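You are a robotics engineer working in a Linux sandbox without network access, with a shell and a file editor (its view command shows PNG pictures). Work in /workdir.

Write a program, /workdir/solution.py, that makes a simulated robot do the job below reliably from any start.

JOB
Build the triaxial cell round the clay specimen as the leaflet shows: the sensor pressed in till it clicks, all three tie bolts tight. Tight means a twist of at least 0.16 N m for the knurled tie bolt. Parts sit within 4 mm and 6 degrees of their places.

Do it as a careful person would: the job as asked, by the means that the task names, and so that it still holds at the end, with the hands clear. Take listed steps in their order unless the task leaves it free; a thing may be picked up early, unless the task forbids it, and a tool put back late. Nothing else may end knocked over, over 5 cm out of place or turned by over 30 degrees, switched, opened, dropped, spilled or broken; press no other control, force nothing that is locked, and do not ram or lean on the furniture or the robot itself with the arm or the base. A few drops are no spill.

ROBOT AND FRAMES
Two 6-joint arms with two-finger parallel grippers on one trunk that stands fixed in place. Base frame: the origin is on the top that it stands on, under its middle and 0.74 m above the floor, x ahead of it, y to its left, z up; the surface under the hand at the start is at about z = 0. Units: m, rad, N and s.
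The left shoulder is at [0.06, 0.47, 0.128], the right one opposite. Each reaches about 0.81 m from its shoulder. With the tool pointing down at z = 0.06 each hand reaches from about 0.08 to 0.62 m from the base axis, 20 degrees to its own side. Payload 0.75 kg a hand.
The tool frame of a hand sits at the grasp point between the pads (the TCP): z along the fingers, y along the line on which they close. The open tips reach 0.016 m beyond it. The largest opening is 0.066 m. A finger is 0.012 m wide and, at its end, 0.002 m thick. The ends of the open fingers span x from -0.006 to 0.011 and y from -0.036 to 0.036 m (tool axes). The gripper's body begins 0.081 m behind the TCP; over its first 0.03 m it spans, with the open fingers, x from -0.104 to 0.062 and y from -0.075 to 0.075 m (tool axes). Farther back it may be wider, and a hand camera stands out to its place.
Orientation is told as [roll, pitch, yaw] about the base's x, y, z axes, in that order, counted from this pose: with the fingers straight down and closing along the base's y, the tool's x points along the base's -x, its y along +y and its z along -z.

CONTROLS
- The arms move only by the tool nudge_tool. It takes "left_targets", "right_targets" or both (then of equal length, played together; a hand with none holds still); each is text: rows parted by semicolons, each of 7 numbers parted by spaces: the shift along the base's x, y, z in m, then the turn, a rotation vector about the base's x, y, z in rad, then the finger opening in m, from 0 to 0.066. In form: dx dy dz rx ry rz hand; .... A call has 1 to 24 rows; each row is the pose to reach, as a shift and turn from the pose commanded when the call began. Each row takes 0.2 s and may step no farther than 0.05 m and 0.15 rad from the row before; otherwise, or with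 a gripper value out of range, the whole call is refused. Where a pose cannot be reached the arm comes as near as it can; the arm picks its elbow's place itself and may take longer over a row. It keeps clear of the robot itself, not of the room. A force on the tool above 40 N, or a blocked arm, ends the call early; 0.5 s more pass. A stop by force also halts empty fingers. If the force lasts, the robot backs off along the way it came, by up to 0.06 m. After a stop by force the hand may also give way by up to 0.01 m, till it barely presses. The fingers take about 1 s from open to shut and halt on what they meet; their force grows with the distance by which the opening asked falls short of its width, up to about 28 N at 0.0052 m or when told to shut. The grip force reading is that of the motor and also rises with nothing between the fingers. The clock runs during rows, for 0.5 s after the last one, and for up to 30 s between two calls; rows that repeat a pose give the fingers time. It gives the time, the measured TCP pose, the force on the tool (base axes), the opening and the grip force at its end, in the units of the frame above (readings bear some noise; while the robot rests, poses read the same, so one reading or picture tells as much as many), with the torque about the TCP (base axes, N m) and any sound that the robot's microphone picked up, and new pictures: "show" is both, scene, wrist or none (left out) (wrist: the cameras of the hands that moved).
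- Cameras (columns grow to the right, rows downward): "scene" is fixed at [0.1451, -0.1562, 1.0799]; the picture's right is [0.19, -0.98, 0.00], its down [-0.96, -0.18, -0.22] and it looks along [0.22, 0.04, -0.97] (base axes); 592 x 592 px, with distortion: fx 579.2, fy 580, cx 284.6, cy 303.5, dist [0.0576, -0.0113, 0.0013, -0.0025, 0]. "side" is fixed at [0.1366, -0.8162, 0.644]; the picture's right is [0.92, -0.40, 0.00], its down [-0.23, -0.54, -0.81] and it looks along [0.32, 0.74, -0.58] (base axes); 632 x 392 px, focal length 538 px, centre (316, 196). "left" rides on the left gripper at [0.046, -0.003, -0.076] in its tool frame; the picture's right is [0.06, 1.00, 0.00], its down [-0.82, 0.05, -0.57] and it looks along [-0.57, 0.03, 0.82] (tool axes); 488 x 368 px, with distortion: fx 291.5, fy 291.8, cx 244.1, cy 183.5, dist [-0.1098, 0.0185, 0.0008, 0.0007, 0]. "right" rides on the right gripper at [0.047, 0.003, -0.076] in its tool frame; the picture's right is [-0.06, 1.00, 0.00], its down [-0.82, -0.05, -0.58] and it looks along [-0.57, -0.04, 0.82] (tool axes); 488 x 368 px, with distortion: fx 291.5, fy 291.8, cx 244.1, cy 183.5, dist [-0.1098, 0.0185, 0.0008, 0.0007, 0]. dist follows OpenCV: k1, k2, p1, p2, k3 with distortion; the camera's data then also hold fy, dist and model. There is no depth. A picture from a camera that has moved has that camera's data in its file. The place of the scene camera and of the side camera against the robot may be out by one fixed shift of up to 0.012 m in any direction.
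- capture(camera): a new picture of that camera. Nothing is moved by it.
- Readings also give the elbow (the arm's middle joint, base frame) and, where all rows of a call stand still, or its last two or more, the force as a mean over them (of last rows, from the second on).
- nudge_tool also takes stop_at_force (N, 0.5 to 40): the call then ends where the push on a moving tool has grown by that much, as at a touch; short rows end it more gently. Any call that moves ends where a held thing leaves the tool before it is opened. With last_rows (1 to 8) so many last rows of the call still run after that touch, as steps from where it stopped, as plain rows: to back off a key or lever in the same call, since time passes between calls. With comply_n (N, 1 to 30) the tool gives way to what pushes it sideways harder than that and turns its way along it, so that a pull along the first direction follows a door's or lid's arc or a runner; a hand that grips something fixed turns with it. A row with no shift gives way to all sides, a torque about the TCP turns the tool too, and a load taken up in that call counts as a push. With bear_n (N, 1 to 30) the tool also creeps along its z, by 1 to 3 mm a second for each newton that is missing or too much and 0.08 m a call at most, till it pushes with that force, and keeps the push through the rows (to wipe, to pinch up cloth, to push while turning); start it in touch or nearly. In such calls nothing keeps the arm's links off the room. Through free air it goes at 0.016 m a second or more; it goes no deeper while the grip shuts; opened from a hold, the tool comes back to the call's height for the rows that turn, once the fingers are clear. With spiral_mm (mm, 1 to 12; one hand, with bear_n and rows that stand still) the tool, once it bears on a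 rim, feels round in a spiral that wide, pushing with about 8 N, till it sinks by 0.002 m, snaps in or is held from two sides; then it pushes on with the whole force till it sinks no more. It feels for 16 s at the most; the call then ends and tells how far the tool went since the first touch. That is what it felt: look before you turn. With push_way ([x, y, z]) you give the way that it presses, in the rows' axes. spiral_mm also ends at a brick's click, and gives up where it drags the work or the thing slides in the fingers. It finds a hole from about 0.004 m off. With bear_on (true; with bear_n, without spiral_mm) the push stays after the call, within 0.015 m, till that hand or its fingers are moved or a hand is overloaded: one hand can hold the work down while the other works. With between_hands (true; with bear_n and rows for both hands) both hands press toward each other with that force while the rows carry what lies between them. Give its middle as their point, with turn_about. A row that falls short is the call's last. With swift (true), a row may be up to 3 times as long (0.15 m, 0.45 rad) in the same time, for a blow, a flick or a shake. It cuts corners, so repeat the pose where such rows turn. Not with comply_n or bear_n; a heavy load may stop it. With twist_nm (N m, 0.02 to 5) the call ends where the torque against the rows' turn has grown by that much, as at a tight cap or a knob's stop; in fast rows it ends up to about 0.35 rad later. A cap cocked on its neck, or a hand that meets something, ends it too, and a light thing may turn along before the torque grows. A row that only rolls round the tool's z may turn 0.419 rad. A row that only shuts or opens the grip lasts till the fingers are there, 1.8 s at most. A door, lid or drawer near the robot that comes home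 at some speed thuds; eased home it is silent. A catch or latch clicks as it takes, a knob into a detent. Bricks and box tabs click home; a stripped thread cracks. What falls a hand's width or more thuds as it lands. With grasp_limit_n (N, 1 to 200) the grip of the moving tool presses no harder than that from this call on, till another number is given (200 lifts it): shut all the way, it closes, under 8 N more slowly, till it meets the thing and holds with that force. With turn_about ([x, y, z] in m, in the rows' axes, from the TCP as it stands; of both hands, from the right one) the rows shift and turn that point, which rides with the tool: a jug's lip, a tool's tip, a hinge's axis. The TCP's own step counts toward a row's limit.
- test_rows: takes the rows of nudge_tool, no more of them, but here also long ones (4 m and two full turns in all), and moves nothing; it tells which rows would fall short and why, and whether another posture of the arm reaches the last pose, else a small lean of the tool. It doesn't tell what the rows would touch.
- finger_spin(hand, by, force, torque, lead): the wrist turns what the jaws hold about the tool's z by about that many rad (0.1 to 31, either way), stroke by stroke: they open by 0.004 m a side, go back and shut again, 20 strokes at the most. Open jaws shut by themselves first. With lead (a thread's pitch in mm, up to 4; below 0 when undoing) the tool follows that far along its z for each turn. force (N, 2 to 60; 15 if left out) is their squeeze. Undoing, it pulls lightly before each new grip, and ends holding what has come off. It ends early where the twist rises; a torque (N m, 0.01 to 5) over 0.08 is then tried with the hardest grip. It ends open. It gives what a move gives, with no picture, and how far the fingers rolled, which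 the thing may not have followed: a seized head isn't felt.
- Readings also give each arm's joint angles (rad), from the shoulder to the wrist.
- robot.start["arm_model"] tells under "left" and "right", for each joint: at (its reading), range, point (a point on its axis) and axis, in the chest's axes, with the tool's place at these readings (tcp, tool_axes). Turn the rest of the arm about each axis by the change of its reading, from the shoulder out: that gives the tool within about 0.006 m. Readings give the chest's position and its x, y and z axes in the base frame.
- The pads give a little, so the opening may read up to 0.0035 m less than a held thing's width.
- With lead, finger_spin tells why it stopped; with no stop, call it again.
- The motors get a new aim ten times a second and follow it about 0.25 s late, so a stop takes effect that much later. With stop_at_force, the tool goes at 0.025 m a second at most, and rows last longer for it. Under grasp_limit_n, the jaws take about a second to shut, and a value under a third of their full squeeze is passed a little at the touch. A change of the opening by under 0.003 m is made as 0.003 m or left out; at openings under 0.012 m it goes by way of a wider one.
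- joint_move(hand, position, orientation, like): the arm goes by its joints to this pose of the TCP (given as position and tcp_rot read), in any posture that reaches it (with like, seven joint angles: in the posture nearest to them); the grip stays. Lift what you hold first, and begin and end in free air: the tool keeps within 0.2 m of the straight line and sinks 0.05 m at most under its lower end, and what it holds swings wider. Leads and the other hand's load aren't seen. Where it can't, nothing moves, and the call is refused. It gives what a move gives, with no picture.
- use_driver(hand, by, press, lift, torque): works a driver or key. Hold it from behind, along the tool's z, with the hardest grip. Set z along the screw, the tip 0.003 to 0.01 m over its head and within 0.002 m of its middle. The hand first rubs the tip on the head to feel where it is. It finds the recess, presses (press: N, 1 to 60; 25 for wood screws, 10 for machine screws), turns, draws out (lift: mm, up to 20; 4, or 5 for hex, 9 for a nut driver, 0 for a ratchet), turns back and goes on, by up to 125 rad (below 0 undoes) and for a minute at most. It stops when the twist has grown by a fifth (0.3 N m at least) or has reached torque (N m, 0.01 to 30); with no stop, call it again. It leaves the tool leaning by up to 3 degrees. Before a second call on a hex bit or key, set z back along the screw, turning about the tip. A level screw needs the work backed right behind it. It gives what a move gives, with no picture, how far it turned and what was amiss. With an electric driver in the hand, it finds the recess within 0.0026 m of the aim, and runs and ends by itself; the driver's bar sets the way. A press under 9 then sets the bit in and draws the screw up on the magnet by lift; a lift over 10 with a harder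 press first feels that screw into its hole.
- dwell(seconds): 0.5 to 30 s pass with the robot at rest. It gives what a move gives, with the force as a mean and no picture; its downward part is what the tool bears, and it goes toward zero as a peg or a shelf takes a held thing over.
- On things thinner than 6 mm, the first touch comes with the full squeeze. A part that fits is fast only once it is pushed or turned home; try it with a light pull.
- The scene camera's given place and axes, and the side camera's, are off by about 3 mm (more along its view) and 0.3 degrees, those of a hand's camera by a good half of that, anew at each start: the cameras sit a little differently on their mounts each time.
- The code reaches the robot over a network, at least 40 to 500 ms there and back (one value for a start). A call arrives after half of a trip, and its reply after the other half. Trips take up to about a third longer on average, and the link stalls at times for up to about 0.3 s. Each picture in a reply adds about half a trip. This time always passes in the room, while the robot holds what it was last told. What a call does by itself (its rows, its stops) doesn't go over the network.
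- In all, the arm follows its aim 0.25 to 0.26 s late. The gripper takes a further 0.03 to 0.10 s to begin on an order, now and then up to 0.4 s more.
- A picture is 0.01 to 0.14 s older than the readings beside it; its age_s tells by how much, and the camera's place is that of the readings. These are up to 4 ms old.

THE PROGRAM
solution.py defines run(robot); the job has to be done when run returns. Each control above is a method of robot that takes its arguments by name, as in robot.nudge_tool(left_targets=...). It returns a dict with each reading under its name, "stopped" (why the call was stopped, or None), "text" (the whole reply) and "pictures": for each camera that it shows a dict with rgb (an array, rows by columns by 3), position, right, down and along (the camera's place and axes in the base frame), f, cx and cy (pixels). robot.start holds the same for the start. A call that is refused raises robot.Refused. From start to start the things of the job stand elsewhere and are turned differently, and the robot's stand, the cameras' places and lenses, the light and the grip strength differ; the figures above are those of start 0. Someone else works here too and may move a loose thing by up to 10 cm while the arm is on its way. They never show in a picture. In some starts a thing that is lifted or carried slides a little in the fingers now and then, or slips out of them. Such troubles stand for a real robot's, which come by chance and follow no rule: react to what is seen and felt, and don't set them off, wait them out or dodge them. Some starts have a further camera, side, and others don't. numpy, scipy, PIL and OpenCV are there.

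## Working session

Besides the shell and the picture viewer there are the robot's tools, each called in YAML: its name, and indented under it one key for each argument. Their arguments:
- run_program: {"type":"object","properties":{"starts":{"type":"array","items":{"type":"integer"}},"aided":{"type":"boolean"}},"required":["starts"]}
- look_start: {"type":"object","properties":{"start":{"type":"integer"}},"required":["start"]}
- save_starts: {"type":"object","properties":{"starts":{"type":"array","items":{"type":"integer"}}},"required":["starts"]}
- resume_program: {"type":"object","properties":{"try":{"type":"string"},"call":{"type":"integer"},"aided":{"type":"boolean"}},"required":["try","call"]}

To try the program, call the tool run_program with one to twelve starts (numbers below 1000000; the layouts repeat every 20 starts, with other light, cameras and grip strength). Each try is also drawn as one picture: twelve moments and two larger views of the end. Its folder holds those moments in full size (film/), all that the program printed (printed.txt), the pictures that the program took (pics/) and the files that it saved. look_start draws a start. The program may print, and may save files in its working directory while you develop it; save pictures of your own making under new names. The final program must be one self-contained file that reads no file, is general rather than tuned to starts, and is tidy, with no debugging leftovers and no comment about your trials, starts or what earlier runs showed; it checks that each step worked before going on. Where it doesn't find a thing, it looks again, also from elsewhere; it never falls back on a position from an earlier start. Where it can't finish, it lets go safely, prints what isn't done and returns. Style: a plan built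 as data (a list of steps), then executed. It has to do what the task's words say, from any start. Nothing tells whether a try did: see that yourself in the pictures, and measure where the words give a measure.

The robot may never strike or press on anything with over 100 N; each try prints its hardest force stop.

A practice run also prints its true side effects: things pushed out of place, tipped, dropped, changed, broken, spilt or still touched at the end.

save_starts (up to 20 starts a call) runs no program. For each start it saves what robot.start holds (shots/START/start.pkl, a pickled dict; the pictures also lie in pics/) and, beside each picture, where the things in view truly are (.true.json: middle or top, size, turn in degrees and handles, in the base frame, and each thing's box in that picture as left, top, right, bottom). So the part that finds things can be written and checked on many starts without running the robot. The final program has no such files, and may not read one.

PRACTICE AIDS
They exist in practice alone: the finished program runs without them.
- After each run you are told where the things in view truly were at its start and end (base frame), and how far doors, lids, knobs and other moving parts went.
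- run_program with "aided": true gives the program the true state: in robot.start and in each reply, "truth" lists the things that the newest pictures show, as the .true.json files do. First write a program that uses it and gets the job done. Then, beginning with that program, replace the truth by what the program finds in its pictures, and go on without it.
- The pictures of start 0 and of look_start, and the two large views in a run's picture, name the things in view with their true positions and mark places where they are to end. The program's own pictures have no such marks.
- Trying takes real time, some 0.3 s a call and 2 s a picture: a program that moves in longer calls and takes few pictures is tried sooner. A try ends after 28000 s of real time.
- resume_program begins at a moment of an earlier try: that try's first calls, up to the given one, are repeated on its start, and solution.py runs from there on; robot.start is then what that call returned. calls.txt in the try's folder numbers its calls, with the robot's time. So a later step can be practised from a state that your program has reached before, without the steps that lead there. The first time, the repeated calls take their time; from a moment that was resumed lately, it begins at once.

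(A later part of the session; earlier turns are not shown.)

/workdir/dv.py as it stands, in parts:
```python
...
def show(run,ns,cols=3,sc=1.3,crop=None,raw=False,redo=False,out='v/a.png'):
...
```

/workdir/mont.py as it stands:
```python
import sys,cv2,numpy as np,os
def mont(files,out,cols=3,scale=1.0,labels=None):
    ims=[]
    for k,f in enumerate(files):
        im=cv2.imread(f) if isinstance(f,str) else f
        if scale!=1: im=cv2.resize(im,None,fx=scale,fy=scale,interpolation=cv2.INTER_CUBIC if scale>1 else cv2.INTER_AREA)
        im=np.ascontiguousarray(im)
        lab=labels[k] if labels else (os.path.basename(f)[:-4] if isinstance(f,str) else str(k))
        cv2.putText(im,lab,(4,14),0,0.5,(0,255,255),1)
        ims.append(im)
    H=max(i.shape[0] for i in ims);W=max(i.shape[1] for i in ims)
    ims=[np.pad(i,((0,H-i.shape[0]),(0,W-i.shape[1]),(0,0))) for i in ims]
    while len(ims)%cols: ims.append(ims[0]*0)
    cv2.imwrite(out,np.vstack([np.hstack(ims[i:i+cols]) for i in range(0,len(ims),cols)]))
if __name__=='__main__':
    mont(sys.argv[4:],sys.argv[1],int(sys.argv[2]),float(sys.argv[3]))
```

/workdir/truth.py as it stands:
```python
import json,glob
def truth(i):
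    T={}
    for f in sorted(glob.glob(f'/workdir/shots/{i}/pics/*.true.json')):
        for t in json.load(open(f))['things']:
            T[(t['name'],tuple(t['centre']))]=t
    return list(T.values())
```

```bash
cd /workdir; cat src/b_shapes.py; cat dl sub.py
```

```text
# ---------------------------------------------------------------- the shapes of the parts (given in mm)

Drum = namedtuple('Drum', 'x y low high radius edges')      # edges: top rim, bottom rim, sides
Spot = namedtuple('Spot', 'point colour')
# Upright, the fingertips have to stay above the floor. Lying, a part may also be taken at other heights and widths.
Grip = namedtuple('Grip', 'height floor width squeeze others', defaults=[()])
Shape = namedtuple('Shape', 'drums spots lines blocks grip symmetry', defaults=((), (), None, None))


def drum(low, high, radius, edges='', at=(0, 0)):
    return Drum(at[0] * MM, at[1] * MM, low * MM, high * MM, radius * MM, edges)


def spots(colour, *points):
    return [Spot(np.array(point) * MM, colour) for point in points]


def ring(radius, height, count, phase=0.0):
    return radius * level(phase + np.arange(count) * 2 * np.pi / count) + height * Z


def lines(*corners):
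    return [np.array(pair) * MM for pair in zip(corners, corners[1:])]


def block(low, high, frame=np.eye(4)):
    return frame @ shift(np.add(low, high) * MM / 2), np.subtract(high, low) * MM / 2


HARDEST = 200
BOLT_CIRCLE, INSERT_TOP, PORT = 46, 34, np.array([0, -110, 36])
BOLT_TURNS = turn(Z, np.arange(3) * 2 * np.pi / 3)
INSERTS, SLOTS = BOLT_TURNS @ [0, BOLT_CIRCLE, INSERT_TOP], BOLT_TURNS @ [0, BOLT_CIRCLE, 12]
PEDESTAL_TOP, GASKET_TOP, RACK_TOP = 42, 24, 8
BOLT_SOCKETS, EMPTY_SOCKETS = [(-80, 0), (0, 0), (80, 0)], [(-42, -84), (42, -84)]
LEAFLET_FACE = rigid(turn(X, np.radians(-30)), 3 * MM * Z)

BASE = Shape(
    drums=[drum(0, 22.6, 75, 't'), drum(22.6, 24, 73.5), drum(24, 24, 30.4, 't'), drum(24, 28.8, 25.5, 't'),
           drum(29, PEDESTAL_TOP, 17.2, 't'), drum(24, 36, 10.9, 't', PORT), drum(36, 36, 6.7, 't', PORT)]
    + [part for at in INSERTS for part in (drum(24, 34, 9, 't', at), drum(34, 34, 5.2, 't', at))],
    lines=lines((-16, -80, 22.8), (-16, -128.5, 22.8), (16, -128.5, 22.8), (16, -80, 22.8)),
    blocks=[block((-16, -129, 0), (16, -70, 24)), block((-106, -16, 0), (106, 16, 30))],
    spots=spots('steel', (0, 0, 42)) + spots('iron', *ring(63, 24, 6), (0, -86, 24))
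    + spots('brass', PORT + 8.5 * X, PORT - 8.5 * X, *(INSERTS + 6.5 * X), *(INSERTS - 6.5 * X))
    + spots('-iron', *ring(92, 20, 4, np.pi / 4)),
    symmetry=1)
SENSOR = Shape(
    drums=[drum(-10, 22, 11.5, 'tbs'), drum(-17, -10, 12, 'bs'), drum(-29, -17, 4.8, 'bs'), drum(22, 29.3, 5.9, 'ts')],
    spots=spots('yellow', (0, 0, 6), (0, 0, -3), (0, 0, 15)) + spots('steel', (0, 0, -20), (0, 0, -26))
    + spots('black', (0, 0, 27)),
    grip=Grip(6 * MM, -18 * MM, 23 * MM, HARDEST, np.array([(16, 23), (-4, 23), (-14.5, 24), (-26.5, 10)]) * MM))
STONE = Shape(
    drums=[drum(0, 8, 17.5, 'tb')],
    spots=spots('stone', (0, 0, 8), *ring(12, 8, 5)) + spots('-stone', *ring(27, 4, 8)),
    grip=Grip(4 * MM, 0, 35 * MM, HARDEST))
CLAY = Shape(
    drums=[drum(0, 70, 17.5, 'tbs')],
    spots=spots('clay', (0, 0, 35), (0, 0, 8), *ring(12, 66, 4), *ring(12, 12, 4, np.pi / 4)),
    grip=Grip(52 * MM, 0, 35 * MM, 4))
CAP = Shape(
    drums=[drum(0, 16, 17.5, 'tb'), drum(16, 16, 6.3, 't')],
    spots=spots('steel', (0, 0, 16)) + spots('black', *ring(12, 16, 6)) + spots('-black', *ring(32, 8, 6)),
    grip=Grip(10 * MM, 0, 35 * MM, HARDEST))
TUBE = Shape(
    drums=[drum(0, 132, 30, 'tbs')],
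    spots=spots('glass', (0, 0, 66), *ring(24, 125, 6), *ring(24, 10, 6), *ring(24, 66, 6)),
    grip=Grip(112 * MM, 0, 60 * MM, HARDEST))
HEAD = Shape(
    drums=[drum(6, 18, 57, 'tb'), drum(0, 6, 25.5), drum(18, 36, 14, 't'), drum(36, 36, 6.7, 't')],
    lines=[line @ rotation.T for rotation in BOLT_TURNS
           for line in lines((-3.5, 56, 18), (-3.5, 42.6, 18), (3.5, 42.6, 18), (3.5, 56, 18))],
    spots=spots('-red', (0, 0, 36)) + spots('red', *ring(48, 18, 6)) + spots('brass', *ring(10, 36, 3))
    + spots('-red', *ring(47, 18, 3, np.pi / 2), *ring(53, 18, 3, np.pi / 2)),
    grip=Grip(27 * MM, 19 * MM, 28 * MM, HARDEST), symmetry=3)
BOLT = Shape(
    drums=[drum(173, 174, 12.9, 't'), drum(160.4, 173, 13.6, 'bs'), drum(147, 160.4, 4.5), drum(144.2, 147, 7.6, 'b'),
           drum(0, 144, 2.9, 'bs')],
    spots=spots('brass', (0, 0, 170), *ring(8, 170, 4)) + spots('shaft', (0, 0, 120), (0, 0, 60)),
    grip=Grip(167 * MM, 155 * MM, 27 * MM, 26))
RAM = Shape(
    drums=[drum(61, 74, 9.85, 'tbs'), drum(74, 75, 8.7), drum(0, 61, 4.9, 'bs')],
    spots=spots('steel', (0, 0, 75), *ring(5, 75, 3)) + spots('shaft', (0, 0, 42), (0, 0, 30), (0, 0, 18), (0, 0, 5))
    + spots('-shaft', *ring(13, 25, 6)),
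    grip=Grip(68 * MM, 55 * MM, 20 * MM, HARDEST))
RACK = Shape(
    drums=[drum(RACK_TOP, 48, 9, 't', at) for at in BOLT_SOCKETS] + [drum(RACK_TOP, 34, 10, '', at) for at in EMPTY_SOCKETS],
    lines=lines((-110, -112, 8), (-110, 28, 8), (110, 28, 8), (110, -112, 8), (-110, -112, 8)),
    blocks=[block((-110, -112, 0), (110, 28, RACK_TOP))],
    spots=spots('brass', (0, 0, 182), (-80, 0, 182), (80, 0, 182), (-87, 0, 182), (87, 0, 182), (0, 8, 182), (0, -8, 182))
    + spots('iron', *itertools.product((-100, 0, 100), (-102, -50), [8])),
    symmetry=1)
LEAFLET = Shape(
    drums=[],
    lines=[carry(LEAFLET_FACE, line) for line in lines((-210, 0, 0), (210, 0, 0), (210, 0, 297), (-210, 0, 297), (-210, 0, 0))],
    blocks=[block((-210, 0, 0), (210, 5, 300), LEAFLET_FACE), block((-210, 0, 0), (210, 193, 10))],
    spots=[Spot(carry(LEAFLET_FACE, np.array([x, 0, z]) * MM)[0], colour) for colour, x, z in (
        [('paper', x, z) for x in (0, -200, 200, -100, 100) for z in (8, 150, 290)]
        + [('-paper', x, z) for x in (-225, 225) for z in (30, 150, 270)] + [('-paper', x, -15) for x in (-150, 0, 150)])],
    symmetry=1)

LONG_PARTS = ('sensor', 'clay', 'tube', 'bolt', 'ram')
SHAPES = {'base': BASE, 'rack': RACK, 'leaflet': LEAFLET, 'head': HEAD, 'clay': CLAY, 'sensor': SENSOR,
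          'stone 1': STONE, 'stone 2': STONE, 'cap': CAP, 'tube': TUBE, 'ram': RAM,
          'bolt 1': BOLT, 'bolt 2': BOLT, 'bolt 3': BOLT}


def axis_ends(shape):
    return np.outer([min(part.low for part in shape.drums), max(part.high for part in shape.drums)], Z)


def skin(shape):
    """Points all over the drums of a shape."""
    points = []
    for x, y, low, high, radius, _ in shape.drums:
        for height in np.linspace(low, high, int((high - low) / 0.015) + 2):
            points.append(ring(radius, height, int(radius / 0.003) + 2) + [x, y, 0])
    return np.vstack(points)


# ---------------------------------------------------------------- the shape of the robot

FINGER_SECTIONS = np.array([(16, -6, 6.5, 0, 2), (-10, -14, 11, 3.5, 13), (-32, -22, 16, 6, 23),
                            (-48, -28, 27, 8, 27), (-72, -22, 22, 11, 30)])
HAND_BALLS = [[(x, y, -93, 18) for x in (-14, 14) for y in (-60, -30, 0, 30, 60)],
              [(50, 0, -81, 14), (32, 0, -92, 10)],
              [(-83, -12, -106, 25), (-83, 12, -106, 25), (-48, 0, -118, 18)],
              [(0, -15, -122, 30), (0, 15, -122, 30), (0, 0, -160, 36), (0, 0, -200, 42)]]
FIXTURES = Shape(drums=[drum(0, 50, 48), drum(50, 140, 32), drum(140, 600, 45, at=(-60, 0))]
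                 + [part for at in SHOULDER.values()
                    for part in (drum(0, 20, 105, at=at / MM), drum(0, 180, 66, at=at / MM))], spots=[])


def finger(side, opening, heights):
    """Points round one finger at these places along the tool's axis."""
    x_low, x_high, y_in, y_out = (np.interp(heights, *FINGER_SECTIONS[::-1, [0, k]].T) for k in (1, 2, 3, 4))
    corners = ((x_low, y_in), (x_high, y_in), (x_low, y_out), (x_high, y_out), ((x_low + x_high) / 2, y_out))
    return np.vstack([np.c_[x, side * (y + opening / MM / 2), heights] for x, y in corners]) * MM


def robot_links(hand, tools, opening, heights=(16, 8, -2, -12, -23, -35, -48, -66)):
    """For tool frames, the links of an arm as groups of balls: their centres and radii. The fingers come first."""
    links = []
    for side in (-1, 1):
        points = finger(side, opening, np.array(heights))
        links.append((carry(tools, points), np.zeros(len(points))))
    links += [(carry(tools, np.array(balls)[:, :3] * MM), np.array(balls)[:, 3] * MM) for balls in HAND_BALLS]
    angles = inverse(shift(-SHOULDER[hand]) @ tools)
    elbow = SHOULDER[hand] + turn(Z, angles[..., 0]) @ turn(Y, angles[..., 1]) @ UPPER_ARM
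    wrist = tools[..., :3, 3] - HAND_LENGTH * tools[..., :3, 2]
    for end, shares, radii in ((wrist, np.linspace(0, 0.86, 7), [52, 45, 32, 30, 30, 34, 40]),
                               (SHOULDER[hand], np.linspace(0.15, 0.45, 3), [42, 32, 32])):
        links.append((elbow[..., None, :] + shares[:, None] * (end - elbow)[..., None, :], np.array(radii) * MM))
    return links


class Solids:
    """Drums and blocks in the room, to measure distances to and to cast rays at."""

    def __init__(self, placed):
        frames, halves, self.round = [], [], []
        for shape, pose in placed:
            drums = [(shift([x, y, (low + high) / 2]), (radius, radius, (high - low) / 2))
                     for x, y, low, high, radius, _ in shape.drums if high > low]
            for frame, half in drums + list(shape.blocks):
                frames.append(pose @ frame)
                halves.append(half)
            self.round += [True] * len(drums) + [False] * len(shape.blocks)
        self.inward = inv(np.reshape(frames, (-1, 4, 4)))
        self.halves, self.round = np.reshape(halves, (-1, 3)), np.array(self.round, bool)

    def distance(self, points, far=0.12):
        """From each point to the nearest solid, up to the far limit."""
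        flat = points.reshape(-1, 3)
        nearest = np.full(len(flat), far)
        for inward, half, is_round in zip(self.inward, self.halves, self.round):
            local = flat @ inward[:3, :3].T + inward[:3, 3]
            near = np.flatnonzero((np.abs(local[:, 0]) < half[0] + far) & (np.abs(local[:, 1]) < half[1] + far))
            out = np.abs(local[near]) - half
            if is_round:
                out = np.c_[np.hypot(local[near, 0], local[near, 1]) - half[0], out[:, 2]]
            nearest[near] = np.minimum(nearest[near], norm(np.maximum(out, 0), axis=1) + np.minimum(out.max(1), 0))
        return nearest.reshape(points.shape[:-1])

    def hide(self, points, eye, grown):
        """Which points have a drum, grown by that much, between them and the eye."""
        inward, halves = self.inward[self.round], self.halves[self.round] + grown
        start = carry(inward, points)
        ray = carry(inward, eye[None]) - start + 1e-9
        ends = (np.array([-1, 1])[:, None, None] * halves[:, 2:] - start[..., 2]) / ray[..., 2]
        first, last = np.maximum(ends.min(0), 0), np.minimum(ends.max(0), 1)
        closest = np.clip(-(start * ray)[..., :2].sum(-1) / (ray[..., :2] ** 2).sum(-1), first, last)
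        return ((first < last) & (norm((start + closest[..., None] * ray)[..., :2], axis=-1) < halves[:, :1])).any(0)
#!/bin/bash
# ./dl run [from-pattern] [to-pattern]: compact dev log
f=runs/$1/dev.txt
grep -v "^left\|^right\|^chest\|^time_s" $f | sed -n "/${2:-.}/,/${3:-NEVER}/p" | sed -e 's/ rows t=/@/; s/ miss//; s/ look left ok:/ L:/; s/ look right ok:/ R:/; s/ look scene ok:/ S:/; s/ move / /; s/000000000000[0-9]*//; s/; the commanded pose is now the measured one//; s/stopped in row/STOP/; s/(right hand)//; s/(left hand)//; s/the torque grew by the amount asked/TW/' | awk '/STEP|TAKE/{print ""} {printf "%s|", $0} END{print ""}' | tr -s ' '
def sub(f,a,b,n=1):
    f='/workdir/src/'+f if not f.startswith('/') else f
    s=open(f).read();assert s.count(a)==n,(f,a,s.count(a));open(f,'w').write(s.replace(a,b))
def cut(f,a,b,new):
    """replace from a up to (not including) b"""
    f='/workdir/src/'+f if not f.startswith('/') else f
    s=open(f).read();assert s.count(a)==1,(f,a,s.count(a));i=s.index(a);j=s.index(b,i) if b else len(s);open(f,'w').write(s[:i]+new+s[j:])
```

```bash
cd /workdir; ./dk 023_start126 "STEP 5" "STEP 6" | head -c 5000; echo; echo ------; ./dk 023_start139 "STEP 5" "STEP 6" | head -c 3500
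```

```text
STEP 5 stand tube call 265 cpu 55 mem 244| 266 S: be hd sr te b1|
TAKE tube right cost 1.8 o66 [23.9 45.1]| 268 R: hd te| 270 R: hd te| 272 R: te| 273 grip r 0 -> 59.2 28.0| 275 R: hd te| o[-204.5 30. 23.2]~0.5| in hand vs plan [-0.7 0.2 -1.3 -4.3 5.4 1.4]| 278 R: hd te| 279 L: be cy s2 cp te b1 b2| o[-4.8 -5.6 150.3]~4.8| 281 R: hd te| 282 L: be cy s2 cp te b1 b2| o[2.7 -0.7 125.]~3.3| 284 R: hd BAD tube| 285 L: be cy s2 cp te b1 b2| o[2.1 -1.9 134.]~4.7| 287 R: BAD tube| 288 L: be cy s2 cp te b1 b2| o[-4.5 -2.8 151.1]~4.8|!!! stand tube: the tube cannot be held true to its seat| 290 S: be BAD tube|!!! stand tube: the tube cannot be set down the way it is held| 295 R: hd BAD tube| 296 L: BAD tube| o[-203.5 31.8 38.1]~0.5 UNSEEN| 298 R: hd BAD tube| 299 L: BAD tube| o[-203.8 33.1 27.3]~0.4 UNSEEN| 301 R: hd BAD tube| 302 L: BAD tube| o[-205.3 31.1 21.5]~0.1 UNSEEN| LOWER| 305 R: hd BAD tube| 306 L: BAD tube| o[-203.8 34.7 1.2]~1.0 UNSEEN| 311 R: hd BAD tube| 312 L: BAD tube| o[-204.9 32.6 22.7]~0.4 UNSEEN| 315 R: hd BAD tube| 316 L: BAD tube| o[-204.7 33. 1.]~0.7 UNSEEN| 320 R: hd BAD tube| 321 L: BAD tube| o[-204.2 30.9 21.]~0.2 UNSEEN| 324 R: hd BAD tube| 325 L: BAD tube| o[-204.6 34. 0.9]~0.8 UNSEEN| 330 R: hd BAD tube| 331 L: BAD base tube| o[-205.9 31.2 21.8]~0.1 UNSEEN| 334 R: hd BAD tube| 335 L: BAD tube| o[-203.5 34.4 0.8]~1.0 UNSEEN| 339 R: hd BAD tube| 340 L: BAD tube| o[-204.7 32.2 23.5]~0.4 UNSEEN| 344 R: hd BAD tube| 345 L: BAD tube| o[-202.9 40. 0.6]~2.4 UNSEEN| 349 R: hd BAD tube| 350 L: BAD tube| o[-203.6 31. 21.5]~0.2 UNSEEN| 352 R: hd BAD tube| 353 L: BAD tube| o[-203.5 31.4 21.9]~0.2 UNSEEN| 355 R: hd BAD tube| 356 L: BAD tube| o[-204.1 32.2 22.1]~0.2 UNSEEN| 359 R: hd BAD tube| 360 L: BAD tube| o[-202.5 34.1 0.3]~0.9 UNSEEN| 363 R: hd BAD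 tube| 364 L: BAD base tube| o[-203.7 31.6 22.1]~0.3 UNSEEN| 367 R: hd BAD tube| 368 L: BAD base tube| o[-203.5 33.7 0.4]~0.8 UNSEEN| 371 R: hd BAD tube| 372 L: te| o[-197.1 29.5 7.6]~3.6| 375 R: hd BAD tube| 376 L: te| o[-212. 26.4 17.5]~5.4| 380 R: hd te| 381 L: te| o[-205.5 28.3 19.2]~0.8|!!! stand tube: the tube cannot be held true to its seat| 382 S: be hd sr cp te rm b1 b2 b3| 385 R: te| 386 L: be cy sr s2 cp te rm b1 b2| o[0.5 0.7 148.8]~4.7| 388 R: BAD tube| 389 L: be cy sr s2 cp te rm b1 b2| o[0.7 2. 129.5]~1.1| 391 R:| 392 L: be cy sr cp te rm b1 b2| o[-0.5 -2.3 133.2]~0.8| 395 R: hd te| 396 L: be cy te b1 b2| o[-1.6 -1.2 61.7]~1.1| 398 R: hd te| 399 L: be cy te b1 b2| o[0. 0.6 59.9]~0.9| 401 R: hd te| 402 L: be te b1 b2| o[0.6 1.2 13.5]~0.9| 404 R: hd te| 405 L: be te b1 b2| o[0. -0.2 11.3]~1.0| 409 R: hd te| 410 L: be te b1 b2| o[0.2 -0.9 12.7]~0.6| LOWER| 412 R: hd te| 413 L: be te b1 b2| o[0.2 0.1 1.3]~0.5| 414 grip r 66 -> 66.0 0.0| 416 R: hd te| 417 L: be te b1 b2| o[0.2 -0.2 0.6]~0.3|
STEP 6 stand head call 418 cpu 68 mem 294|

------

STEP 5 stand tube call 318 cpu 52 mem 268| 319 S: be cp te rm b1 b2 b3|
TAKE tube right cost 2.2 o66 [0.3 45.]| 321 R: hd te| 323 R: te| 328 R: te| 329 grip r 0 -> 57.6 29.7| 331 R: te| o[-282.9 262. 16.2]~0.9| in hand vs plan [-0.7 -1. -1.4 0.4 3.8 1.4]| 335 R: te| 336 L: be cy cp te b1 b2 b3| o[-0.1 -2.1 143.4]~0.5| 338 R: te| 339 L: be cy cp te b1 b2 b3| o[-0.9 -0.9 131.6]~0.2| 341 R: hd te| 342 L: be cy te b1| o[-0.5 -0.3 59.7]~0.2| 344 R: hd te| 345 L: be te b1| o[-0.5 0.4 11.9]~0.4| LOWER| 347 R: hd te| 348 L: be te b1| o[-0.5 0.9 0.6]~0.6| 349 grip r 66 -> 66.0 0.0| 351 R: hd te| 352 L: be te b1| o[-0.6 2.3 3.7]~0.5|!!! stand tube: the tube does not sit true|!!! find again tube 352| 353 S: be hd sr cp rm b1 b2 b3| 355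 R: be hd sr cp b1| 357 R: be hd sr te| FOUND tube [465.2 -49.2 23.9]~0| 358 S: be hd sr te rm b2 b3|
TAKE tube right cost 1.8 o66 [-10.4 30.1]| 360 R: be hd te| 362 R: be hd te| 365 R: be hd te| 366 grip r 0 -> 57.6 29.9| 370 R: hd te| o[-0.6 0. 132.9]~0.9| in hand vs plan [0.9 -0.8 -0.8 -10.8 -14.5 5.6]| 373 R: hd te| 374 L: be cy cp te b1 b2 b3| o[-0.6 -1.2 148.6]~0.4| 376 R: te| 377 L: be cy cp te b1 b2 b3| o[-0.6 -0.5 131.9]~0.1| 381 R: te| 382 L: be cy te| o[0.3 0.5 58.8]~0.5| 385 R: be te| 386 L: be te| o[-0.1 1.3 13.]~0.4| LOWER| 388 R: be te| 389 L: be te b2 b3| o[0.1 0.5 0.7]~0.3| 390 grip r 66 -> 66.0 0.1| 392 R: be hd te| 393 L: be te b1 b2 b3| o[-0.1 -1.2 0.2]~0.6|
STEP 6 stand head call 394 cpu 60 mem 268|
```

```bash
cd /workdir; ./dk 023_start128 "STEP 7" "XXX" | head -c 5500; echo; grep -n "stopped\|STOP" runs/023_start123/dev.txt | head
```

```text
STEP 7 start bolt 1 call 322 cpu 58 mem 343| 323 S: be hd rm|
TAKE bolt 1 right cost 0.9 o49 [18.3 7.]| 325 R: be hd te b1| 327 R: be te b1| 330 R: be b1| 331 grip r 0 -> 27.0 26.8| 333 R: be hd te b1| o[100.9 -94. 27.3]~1.3| in hand vs plan [-0.3 -1.3 -0.5 -6.9 2.9 1.6]| 336 R: be hd b1| 337 L: be hd sr te rm b1| o[2.4 -24.4 22.4]~0.2| 339 R: be hd b1| 340 L: be hd sr te rm b1| o[4.9 -23.9 10.4]~0.5| 344 R: be hd b1| 345 L: be hd sr te rm b1| o[2.3 -15.8 10.5]~0.3| 347 R: be hd b1| 348 L: be hd sr te rm b1| o[1.4 -7.2 11.1]~0.3| 351 R: be hd b1| 352 L: be hd sr rm| o[0. 0.1 10.5]~0.4| LOWER| 354 R: be hd b1| 355 L: be hd sr rm| o[-0.5 1.3 0.9]~0.5| 359 R: be hd b1| 360 L: be hd sr rm| o[0. 1.6 11.3]~0.5| 363 R: be hd b1| 364 L: be hd sr rm| o[-0.1 -0.6 11.4]~0.2| 366 R: be hd b1| 367 L: be hd sr te rm| o[-0.9 1.1 0.8]~0.4| circle -2.45| 371 grip r 41 -> 41.0 0.1| circle 2.45| 375 R: be hd b1| 376 L: be hd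 sr rm| o[-0. -0. 1.6]~0.1|
STEP 8 start bolt 2 call 377 cpu 63 mem 343| 378 S: be hd b3|
TAKE bolt 2 right cost 1.5 o49 [27.4 14.4]| 380 R: be te b1 b2| 382 R: be b1 b2| 385 R: be b2| 386 grip r 0 -> 27.0 27.0| 388 R: be te b1 b2| o[71.7 -247.6 24.]~1.3| in hand vs plan [-0.6 0.3 0.6 2.1 5.2 -2.8]| 392 R: hd b2| 393 L: be hd sr te b1 b2| o[19.2 14.4 22.6]~0.1| 395 R: hd b2| 396 L: be hd sr te b1 b2| o[18.5 14. 7.9]~0.2| 399 R: hd b2| 400 L: be hd sr te b1 b2| o[13. 10.7 10.7]~0.3| 402 R: hd b2| 403 L: be hd sr te b1 b2| o[6.4 4.2 11.2]~0.3| 405 R: hd b2| 406 L: be hd sr te b1 b2| o[-0.4 0.5 9.9]~0.3| LOWER| 408 R: hd b2| 409 L: be hd sr te b1 b2| o[0.9 2.2 4.2]~1.5| 414 R: hd b2| 415 L: be hd sr te b1 b2| o[0.6 1. 12.4]~0.4| 417 R: hd b2| 418 L: be hd sr te b1 b2| o[1.3 2. 0.6]~0.7| 421 R: hd b2| 422 L: be hd sr te b1 b2| o[0.8 0.1 11.2]~0.4| 424 R: hd b2| 425 L: be hd sr te b1 b2| o[1.6 2.7 0.6]~0.9| 428 R: hd b2| 429 L: be hd sr te b1 b2| o[0.6 1. 9.7]~0.5| 431 R: hd b2| 432 L: be hd sr te b1 b2| o[1.6 2.9 0.6]~0.8| 436 R: hd b2| 437 L: be hd sr te b1 b2| o[0.5 0.9 9.9]~0.4| 439 R: hd b2| 440 L: be hd sr te b1 b2| o[1.9 2.8 0.6]~1.0| 445 R: b2 BAD head| 446 L: be hd sr te b1 b2| o[3.8 -5.1 1.3]~0.7| 450 R: b2 BAD head| 451 L: be hd sr te b1 b2| o[4.1 -4. 1.8]~0.6| 455 R: b2 BAD head| 456 L: be hd sr te b1 b2| o[5. -3.5 1.8]~1.0|!!! start bolt 2: the bolt 2 cannot be held true to its seat| 459 r 2@680 [-0.3 0.1 -9.9] tz 0.03 STOP 5 : FORCE at 40 N| 461 r 2@683 [-5.7 -1.2 -7.4] tz 0.00 STOP 4 : FORCE at 40 N| 463 r 3@685 [-9.9 -2. -2.8] tz -0.02 STOP 4 : FORCE at 40 N| 464 S: b3 BAD base head| 467 r 4@689 [-20.1 11.5 18.1] STOP 4 : the held thing left the tool|!!! start bolt 2: the right arm was stopped on its way: STOP 4 : the held thing left the tool| 468 grip r 41 ->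 41.0 0.1|!!! find again bolt 2 469| 470 S: b3 BAD base head| 472 R: be hd BAD bolt 1 bolt 2| 474 R: be hd b1 b2| FOUND bolt 2 [308.4 -14.3 29.7]~0| 475 S: be hd b1 b2|
TAKE bolt 2 right cost 1.9 o49 [-2.7 15.5]| 477 R: hd b2 BAD sensor| 479 R: hd b2| 482 R: hd b2| 485 grip r 0 -> 26.7 27.2| 490 R: b2 BAD head| o[16.1 7.3 0.7]~1.4| in hand vs plan [-1.1 -1. 0.6 -7.5 7.8 1.]| 495 r 25@744 [20.9 -6.2 -17.5] STOP 16 : FORCE at 40 N|!!! start bolt 2: the right arm was stopped on its way: STOP 16 : FORCE at 40 N| 497 S: b3 BAD base head sensor bolt 1| 501 R: b2 BAD head| 502 L: b2 b3 BAD base head sensor tube bolt 1| o[22.4 15.5 15.9]~1.3| 506 R: b2 BAD head| 507 L: b2 b3 BAD base head sensor tube bolt 1| o[20.6 14.3 10.2]~0.5|!!! start bolt 2: the base is not where it was| 511 R: BAD head bolt 1 bolt 2| o[70.5 -246.5 42.3]~0.4 UNSEEN|!!! start bolt 2: the base is not where it was| 512 S: rm b3 BAD base head sensor bolt 1|!!! find again base 512| 513 S: rm b3 BAD head sensor bolt 1| 515 R: be BAD head bolt 2| FOUND base [332.1 -48.1 0.]~0|!!! start bolt 2: the right arm has no clear way| 520 R: be BAD bolt 2| o[22.6 -255.3 40.1]~0.7 UNSEEN| 522 R: be BAD bolt 2| o[23.9 -256.9 28.3]~0.7 UNSEEN| 525 R: be BAD bolt 2| o[22.7 -257.5 25.6]~0.9 UNSEEN| LOWER| 530 R: be b3 BAD bolt 2| o[23.1 -258.3 -23.6]~0.8 UNSEEN| 531 grip r 41 -> 41.4 0.3| 533 R: be BAD head bolt 2| o[23.4 -258.3 -23.4]~0.8 UNSEEN|!!! GAVE UP start bolt 2|END {'bolt 1': array([-0.1, 45.9, 30.2]), 'head': array([0.2, 1. , 150.6]), 'clay': array([-0.6, 0.8, 50.1]), 'sensor': array([-0.1, -110.2, 54.3]), 'stone 1': array([0.2, -0.3, 41.8]), 'stone 2': array([-1.3, -0.1, 120.7]), 'cap': array([-0.4, 0.8, 127.7]), 'tube': array([-0.2, -0. , 24.6])}|

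211:  193 move l 1 rows t=384 miss [1.7 0.8 1.9] stopped in row 4 (left hand): the force on the tool passed its limit at 40 N (the readings are from after the stop); the commanded pose is now the measured one
```

```bash
cd /workdir; python3 -c "
from dv import *
show('023_start126',[275,278,279,281,282,284,285,287,288],3,1.2)"; grep -n " 27[3-9] \| 28[0-9] \| 29[0-5] " runs/023_start126/dev.txt | grep move | head -20
```

```text
317:  274 move r 5 rows t=459 miss [-0.  -0.7 -2.6] tz -0.02 
321:  276 move l 10 rows t=463 miss [-1.2  1.8 -1.3] 
322:  277 move r 19 rows t=468 miss [ 0.2 -0.6 -1.4] 
326:  280 move r 3 rows t=471 miss [ 0.2  1.2 -2.1] 
330:  283 move r 2 rows t=473 miss [ 0.3 -0.2 -1.4] 
334:  286 move r 2 rows t=476 miss [-1.   0.6 -1.2] 
339:  289 move r 3 rows t=478 miss [-0.2 -0.6 -0.3] tz -0.04 
342:  291 move r 1 rows t=480 miss [-0.1  0.1  0. ] tz -0.01 
343:  292 move l 7 rows t=483 miss [-1.5 -0.1  1.6] 
344:  294 move r 22 rows t=490 miss [ 1.  -0.3 -0.1] 
```

View /workdir/v/a.png

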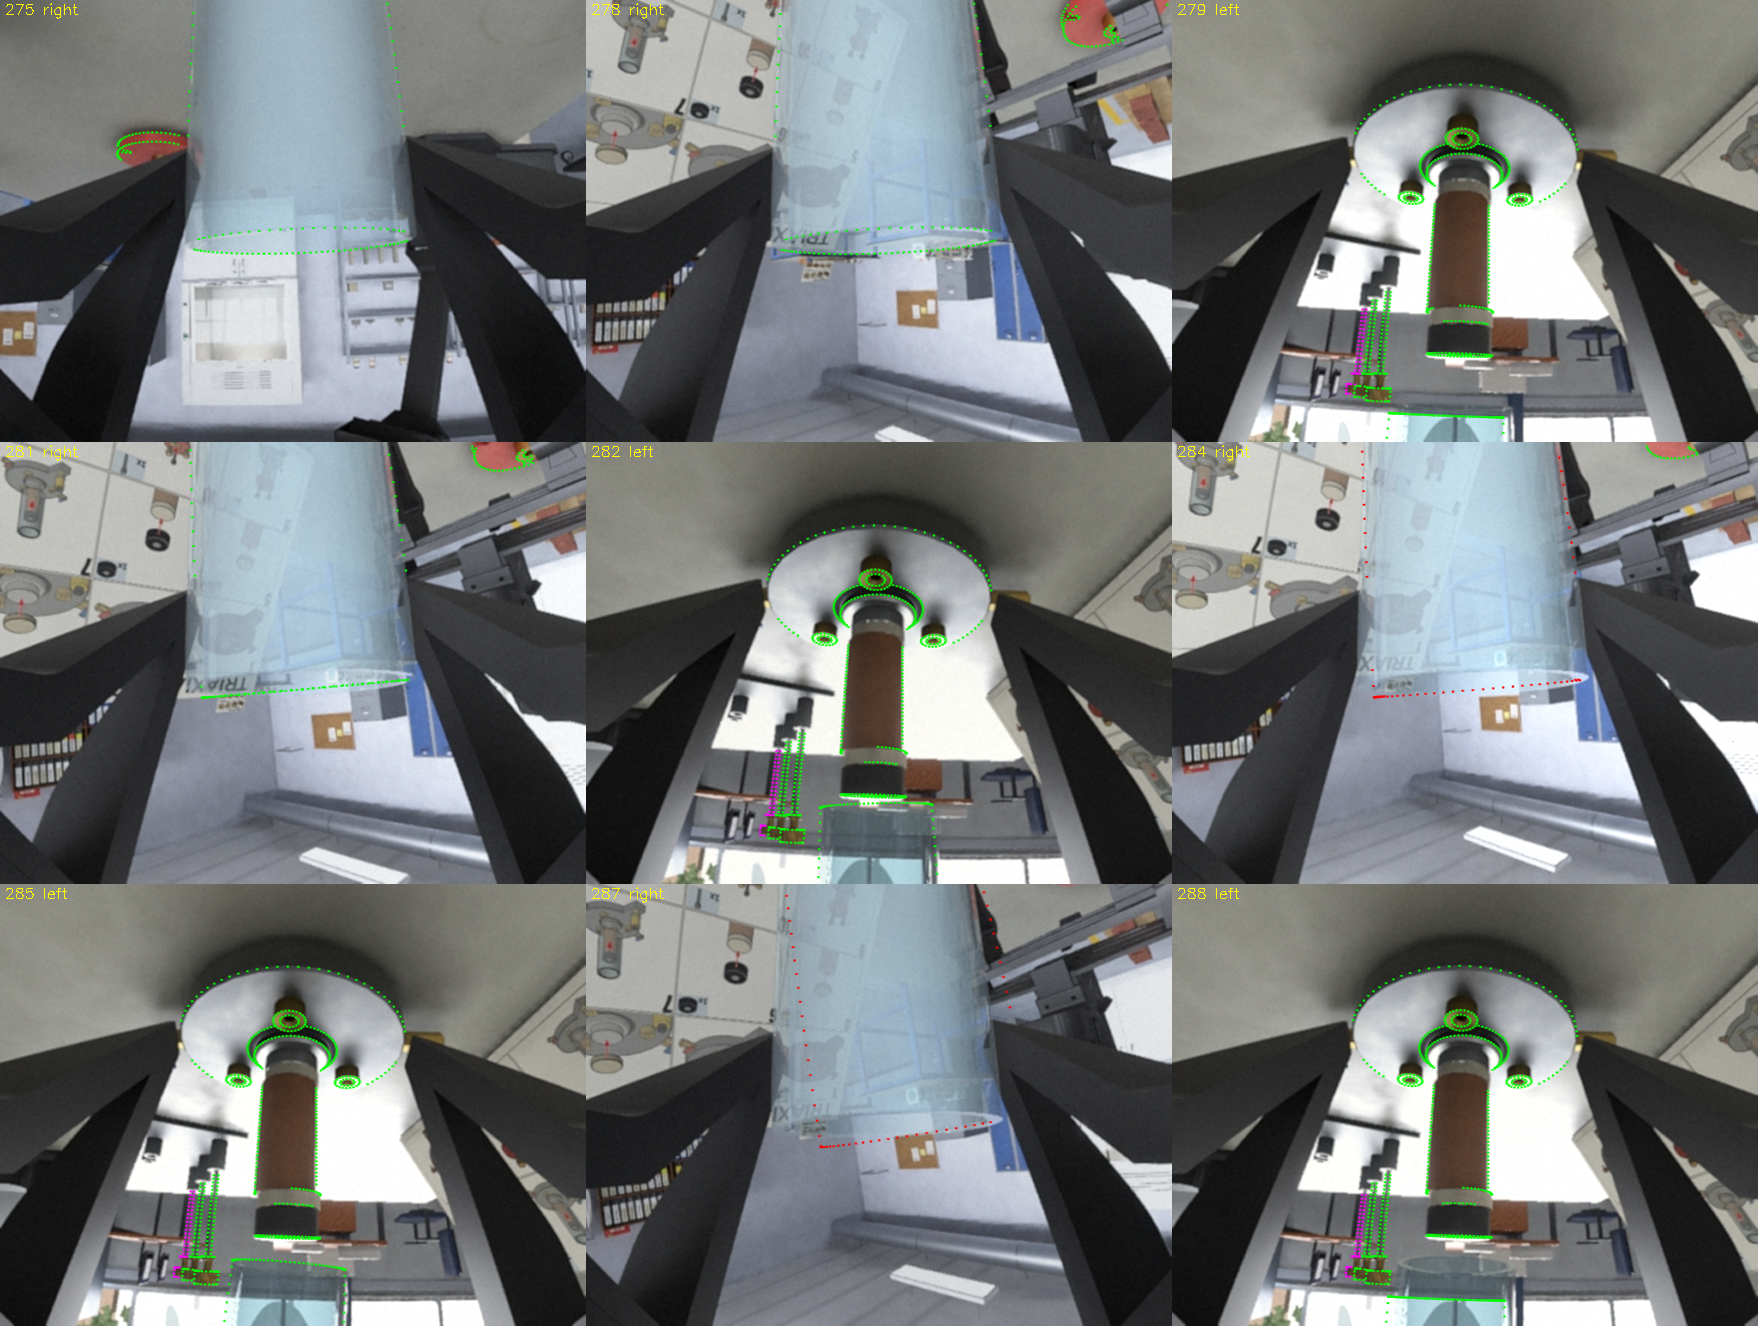

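```bash
cd /workdir; sed -n 190,222p runs/023_start123/dev.txt | cut -c1-130; python3 -c "
from dv import *
show('023_start139',[348,351,352],3,1.3)"
```

```text
  173 look left ok: be cy b1 b2  
  174 look right ok: be hd cy cp te  
     offset clay [ 0.3 -0.4 -0. ] lean 0.8 
  175 grip l 49 -> 48.599999999999994 0.1 
  176 move l 8 rows t=359 miss [-0.3  0.8  1.1] 
  177 look left ok: be cy b1 b2  
  178 look right ok: be hd cy cp te  
     offset clay [-0.1  0.2 -0.2] lean 0.5 
STEP 3 stand stone 2 call 179 cpu 49 mem 278
  180 look scene ok: be hd cy sr s2 te b1 b2 b3  
TAKE stone 2 left cost 2.4 o57 [-105.8   37.5]
  182 move l 28 rows t=370 miss [ 0.3 -0.2  0.9] 
  183 look left ok: s2  
  184 move l 6 rows t=373 miss [ 0.3 -1.   0.2] 
  185 look left ok: s2  
  186 move l 1 rows t=375 miss [ 1.1 -0.7  0.6] 
  187 move l 1 rows t=377 miss [ 0.8 -0.7  1. ] 
  188 move l 2 rows t=378 miss [0.9 0.5 2. ] 
  189 look left ok: s2  
  190 move l 1 rows t=380 miss [1.5 0.7 1.9] 
  191 move l 1 rows t=382 miss [1.4 0.6 1.8] 
  193 move l 1 rows t=384 miss [1.7 0.8 1.9] stopped in row 4 (left hand): the force on the tool passed its limit at 40 N (the rea
  194 grip l 0 -> 33.300000000000004 25.1 
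  195 move l 6 rows t=388 miss [ 0.7 -1.5 -3.4] tz 0.16 
  196 look left ok: s2  
     offset stone 2 [-207.7  443.2  -73.3] lean 0.9 
     in hand vs plan [ -1.2  -0.7  -1.7  -0.9  -9.6 -10.2]
  197 move r 7 rows t=392 miss [-1.4  0.  -1.6] 
  199 move l 31 rows t=401 miss [-0.4 -2.1 -3.5] 
  200 look left ok: cy s2 rm b1  
  201 look right ok: be hd cy sr s2 cp te  
     offset stone 2 [-0.5 -2.1 26.8] lean 0.3 
  202 move l 2 rows t=403 miss [ 0.5 -1.4 -0.8] 
```

View /workdir/v/a.png

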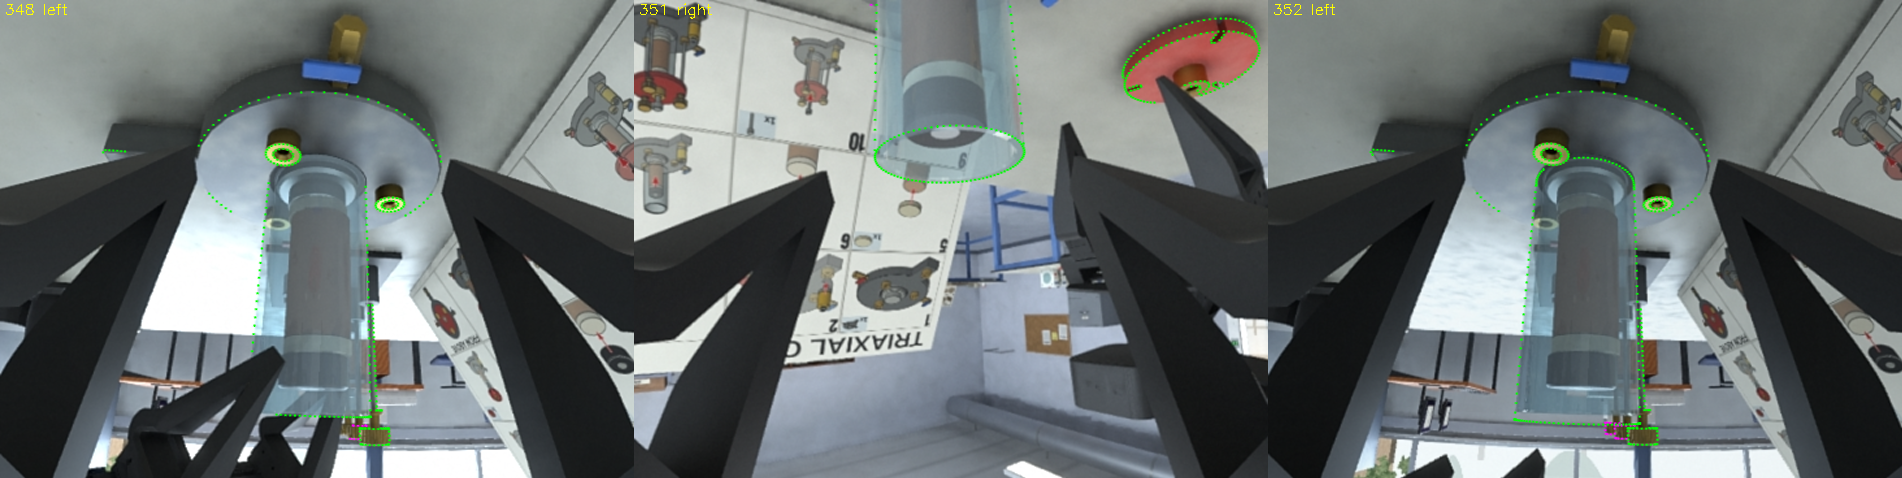

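```bash
cd /workdir; rm -rf old/src_023; cp -r src old/src_023; cat src/c_view.py | sed -n 95,250p
```

```text
    def colours(self):
        red, green, blue = np.moveaxis(np.log(cv2.GaussianBlur(np.float32(self.rgb), (0, 0), 0.9) + 4), -1, 0)
        return np.stack([red - green, blue - green, green], -1)

    def likeness(self, colour, pixels):
        """From 0 to 1, how much these pixels have a colour, or with a minus sign before its name, have it not."""
        mean, sigma = COLOURS[colour.lstrip('-')]
        like = np.exp(-(((self.at(self.colours, pixels) - self.table - mean) / sigma) ** 2).sum(-1) / 4)
        return 1 - like if colour[0] == '-' else like

    @cached_property
    def edge_maps(self):
        """How strongly each pixel lies on an edge that faces each of some directions."""
        across, down = cv2.Sobel(self.contrast, -1, 1, 0) / 8, cv2.Sobel(self.contrast, -1, 0, 1) / 8
        xx, xy, yy = (across * across).sum(-1), (across * down).sum(-1), (down * down).sum(-1)
        strengths = np.array([np.sqrt(np.abs(c * c * xx + 2 * c * s * xy + s * s * yy))
                              for c, s, _ in ring(1, 0, 2 * DIRECTIONS)[:DIRECTIONS].astype(np.float32)])
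        strengths = np.clip(strengths - 0.75 * np.roll(strengths, DIRECTIONS // 2, 0) - 0.5, 0, 7) / 7
        return np.uint8([255 * cv2.GaussianBlur(strength, (0, 0), 1.0) for strength in strengths])

    def best_shift(self, pixels, normals, reach):
        """The shift in the picture that lays an outline best on edges, and its score."""
        if len(pixels) > 150:
            keep = np.linspace(0, len(pixels) - 1, 150).astype(int)
            pixels, normals = pixels[keep], normals[keep]
        steps = np.arange(-reach, reach + 1, 1 + reach // 25)
        facing = np.round(bearing(normals) * DIRECTIONS / np.pi).astype(int) % DIRECTIONS
        columns, rows = (np.clip(pixels[:, k, None] + steps + 0.5, 0, self.size[k] - 1).astype(int) for k in (0, 1))
        scores = self.edge_maps[facing[:, None, None], rows[:, :, None], columns[:, None, :]].mean(0) / 255
        scores *= 1 - 0.1 * (steps[:, None] ** 2 + steps ** 2) / reach ** 2
        row, column = np.unravel_index(scores.argmax(), scores.shape)
        return scores.max(), steps[[column, row]]

    def nearest_edges(self, pixels, normals, reach):
        """Along each normal, the offset of the likeliest edge and its strength."""
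        steps = np.arange(-reach - 1, reach + 1.1, 0.5)
        profile = 0
        for aside in (-1, 0, 1):
            grid = (pixels + aside * normals[:, ::-1] * [1, -1])[:, None] + steps[:, None] * normals[:, None]
            profile = profile + cv2.remap(self.contrast, grid.astype(np.float32), None, cv2.INTER_LINEAR,
                                          borderMode=cv2.BORDER_REPLICATE) / 3
        slope = norm(profile[:, 2:] - profile[:, :-2], axis=-1)
        before, here, after, steps = slope[:, :-2], slope[:, 1:-1], slope[:, 2:], steps[2:-2]
        merit = np.where((here > before) & (here >= after), np.sqrt(here) * np.exp(-(steps / reach) ** 2), 0)
        best = np.arange(len(pixels)), merit.argmax(1)
        bend = np.minimum(before[best] - 2 * here[best] + after[best], -1e-6)
        offset = np.clip(0.25 * (before[best] - after[best]) / bend, -0.5, 0.5)
        return steps[best[1]] + offset, np.where(merit[best] > 0, here[best], 0)


# ---------------------------------------------------------------- fitting a shape to a picture

Fit = namedtuple('Fit', 'frame weight pull support colour count')
NUDGES = np.array([exp6(step) for step in np.eye(6) * 1e-5])
FAINTEST_EDGE, EDGE_BIAS = 2.5, 0.2


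class Fitter:
    """Lays a shape on a picture. Frames are the shape's in the camera's; the screens may hide parts of it."""

    def __init__(self, view, shape, screens):
        self.view, self.shape, self.screens = view, shape, screens
        self.itself = Solids([(shape, np.eye(4))])

    def unscreened(self, frame, points):
        points = carry(frame, points)
        return self.view.shows(points) & ~self.screens.hide(points, np.zeros(3), 1.5 * MM)

    def visible(self, frame):
        eye = inv(frame)[:3, 3]
        edges = outline(self.shape, eye, self.view.focal[0])
        keep = self.unscreened(frame, edges.points) & ~self.itself.hide(edges.points, eye, -0.2 * MM)
        return Outline(*(array[keep] for array in edges))

    def drawn(self, frame, edges):
        """Pixels and normals of an outline, and how its pixels move with each of the six numbers of the pose."""
        pixels = self.view.project(carry(frame, edges.points))
        along = self.view.project(carry(frame, edges.points + 1e-4 * edges.tangents)) - pixels
        normals = along[:, ::-1] * [1, -1] / (norm(along, axis=1, keepdims=True) + 1e-12)
        motion = (self.view.project(carry(frame @ NUDGES, edges.points)) - pixels) / 1e-5
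        return pixels, normals, np.moveaxis(motion, 0, -1)

    def rough(self, frame, edges, cov):
        """Searches the poses that the covariance allows: shifts in the picture, and the two chief changes of form."""
        pixels, normals, motion = self.drawn(frame, edges)
        root = np.linalg.cholesky(cov)
        reach = int(np.clip(3 * norm(motion.mean(0) @ root, 2), 3, 70))
        form = np.einsum('ni,nij->nj', normals, motion - motion.mean(0)) @ root
        grids = []
        for mode in np.linalg.svd(form, full_matrices=False)[2][:2]:
            steps = min(int(np.percentile(np.abs(form @ mode), 92) + 0.3), 4)
            grids.append([2.3 * k / (steps + 0.3) * root @ mode for k in range(-steps, steps + 1)])
        best = -1, pixels
        for first, second in itertools.product(*grids):
            tried = self.view.project(carry(frame @ exp6(first + second), edges.points))
            tried += pixels.mean(0) - tried.mean(0)
            score, offset = self.view.best_shift(tried, normals, reach)
            score *= 1 - 0.015 * norm(np.linalg.solve(root, first + second)) ** 2
            if score > best[0]:
                best = score, tried + offset
        return best[1]

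    def fit(self, guess, cov):
        """The pose that the edges and the guess give, with what the edges alone tell of it; None if out of sight."""
        frame, edges = guess, self.visible(guess)
        if len(edges.points) < 14:
            return None
        prior, targets = inv(cov), self.rough(guess, edges, cov)
        for reach in (0, 0, 4, 3, 2, 2):
            if reach in (4, 3):
                edges = self.visible(frame)
                if len(edges.points) < 14:
                    return None
            pixels, normals, motion = self.drawn(frame, edges)
            swell = (self.view.project(carry(frame, edges.points + 1e-5 * edges.outward)) - pixels) / 1e-5
            slopes = np.einsum('ni,nij->nj', normals, np.dstack([motion, swell]))
            if reach:
                offsets, strengths = self.view.nearest_edges(pixels, normals, reach)
                trust = np.clip((strengths - FAINTEST_EDGE) / 6, 0, 1)
            else:
                offsets, trust = ((targets - pixels) * normals).sum(1), np.full(len(pixels), 0.25)
            step = np.zeros(7)
            for _ in range(4):
                weights = trust / (1 + ((offsets - slopes @ step) / (0.3 * reach or 50)) ** 2)
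                weights *= 4 * min(1, 30 / (weights.sum() + 1e-9))
                told = slopes.T @ (slopes * weights[:, None]) + np.diag([0] * 6 + [(0.25 * MM) ** -2])
                pull = slopes.T @ (weights * offsets)
                step = np.linalg.solve(told + np.pad(prior, (0, 1)), pull - np.r_[prior @ log6(inv(guess) @ frame), 0])
            frame = frame @ exp6(step[:6])
        weight = told[:6, :6] - np.outer(told[6, :6], told[6, :6]) / told[6, 6]
        pixel = norm(frame[:3, 3]) / self.view.focal[0]
        floor = np.repeat([pixel, pixel / edges.points.std(0).max()], 3) * EDGE_BIAS
        soften = inv(np.eye(6) + weight * floor ** 2)
        on_edge = (np.abs(offsets - slopes @ step) < max(0.9, 0.35 * MM / pixel)) & (strengths > FAINTEST_EDGE + 1)
        return Fit(frame, soften @ weight, soften @ (pull - told @ step)[:6], on_edge.mean(), self.colour(frame), len(pixels))

    def better_turn(self, frame):
        """For a round shape with slots, the turn about its axis that lays them clearly better on edges, or else 0."""
        edges = self.visible(frame)
        slots = Outline(*(array[~edges.outward.any(1)] for array in edges))

        def score(angle):
            return self.view.best_shift(*self.drawn(frame @ rigid(turn(Z, angle)), slots)[:2], 1)[0]

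        if len(slots.points) < 20 or score(0) > 0.5:
            return 0
        best = max(np.arange(-0.25, 0.25, 0.01), key=score)
        return best if score(best) > max(score(0) + 0.2, 0.5) else 0

    def colour(self, frame):
        """How well the spots of the shape that are in sight have their colours."""
        own = [spot for spot in self.shape.spots if spot.colour[0] != '-']
        seen = self.unscreened(frame, np.reshape([spot.point for spot in own], (-1, 3)))
        likes = [self.view.likeness(spot.colour, self.view.project(carry(frame, spot.point)[0]))
                 for spot in itertools.compress(own, seen)]
        return np.mean(likes) if likes else 0.5
```

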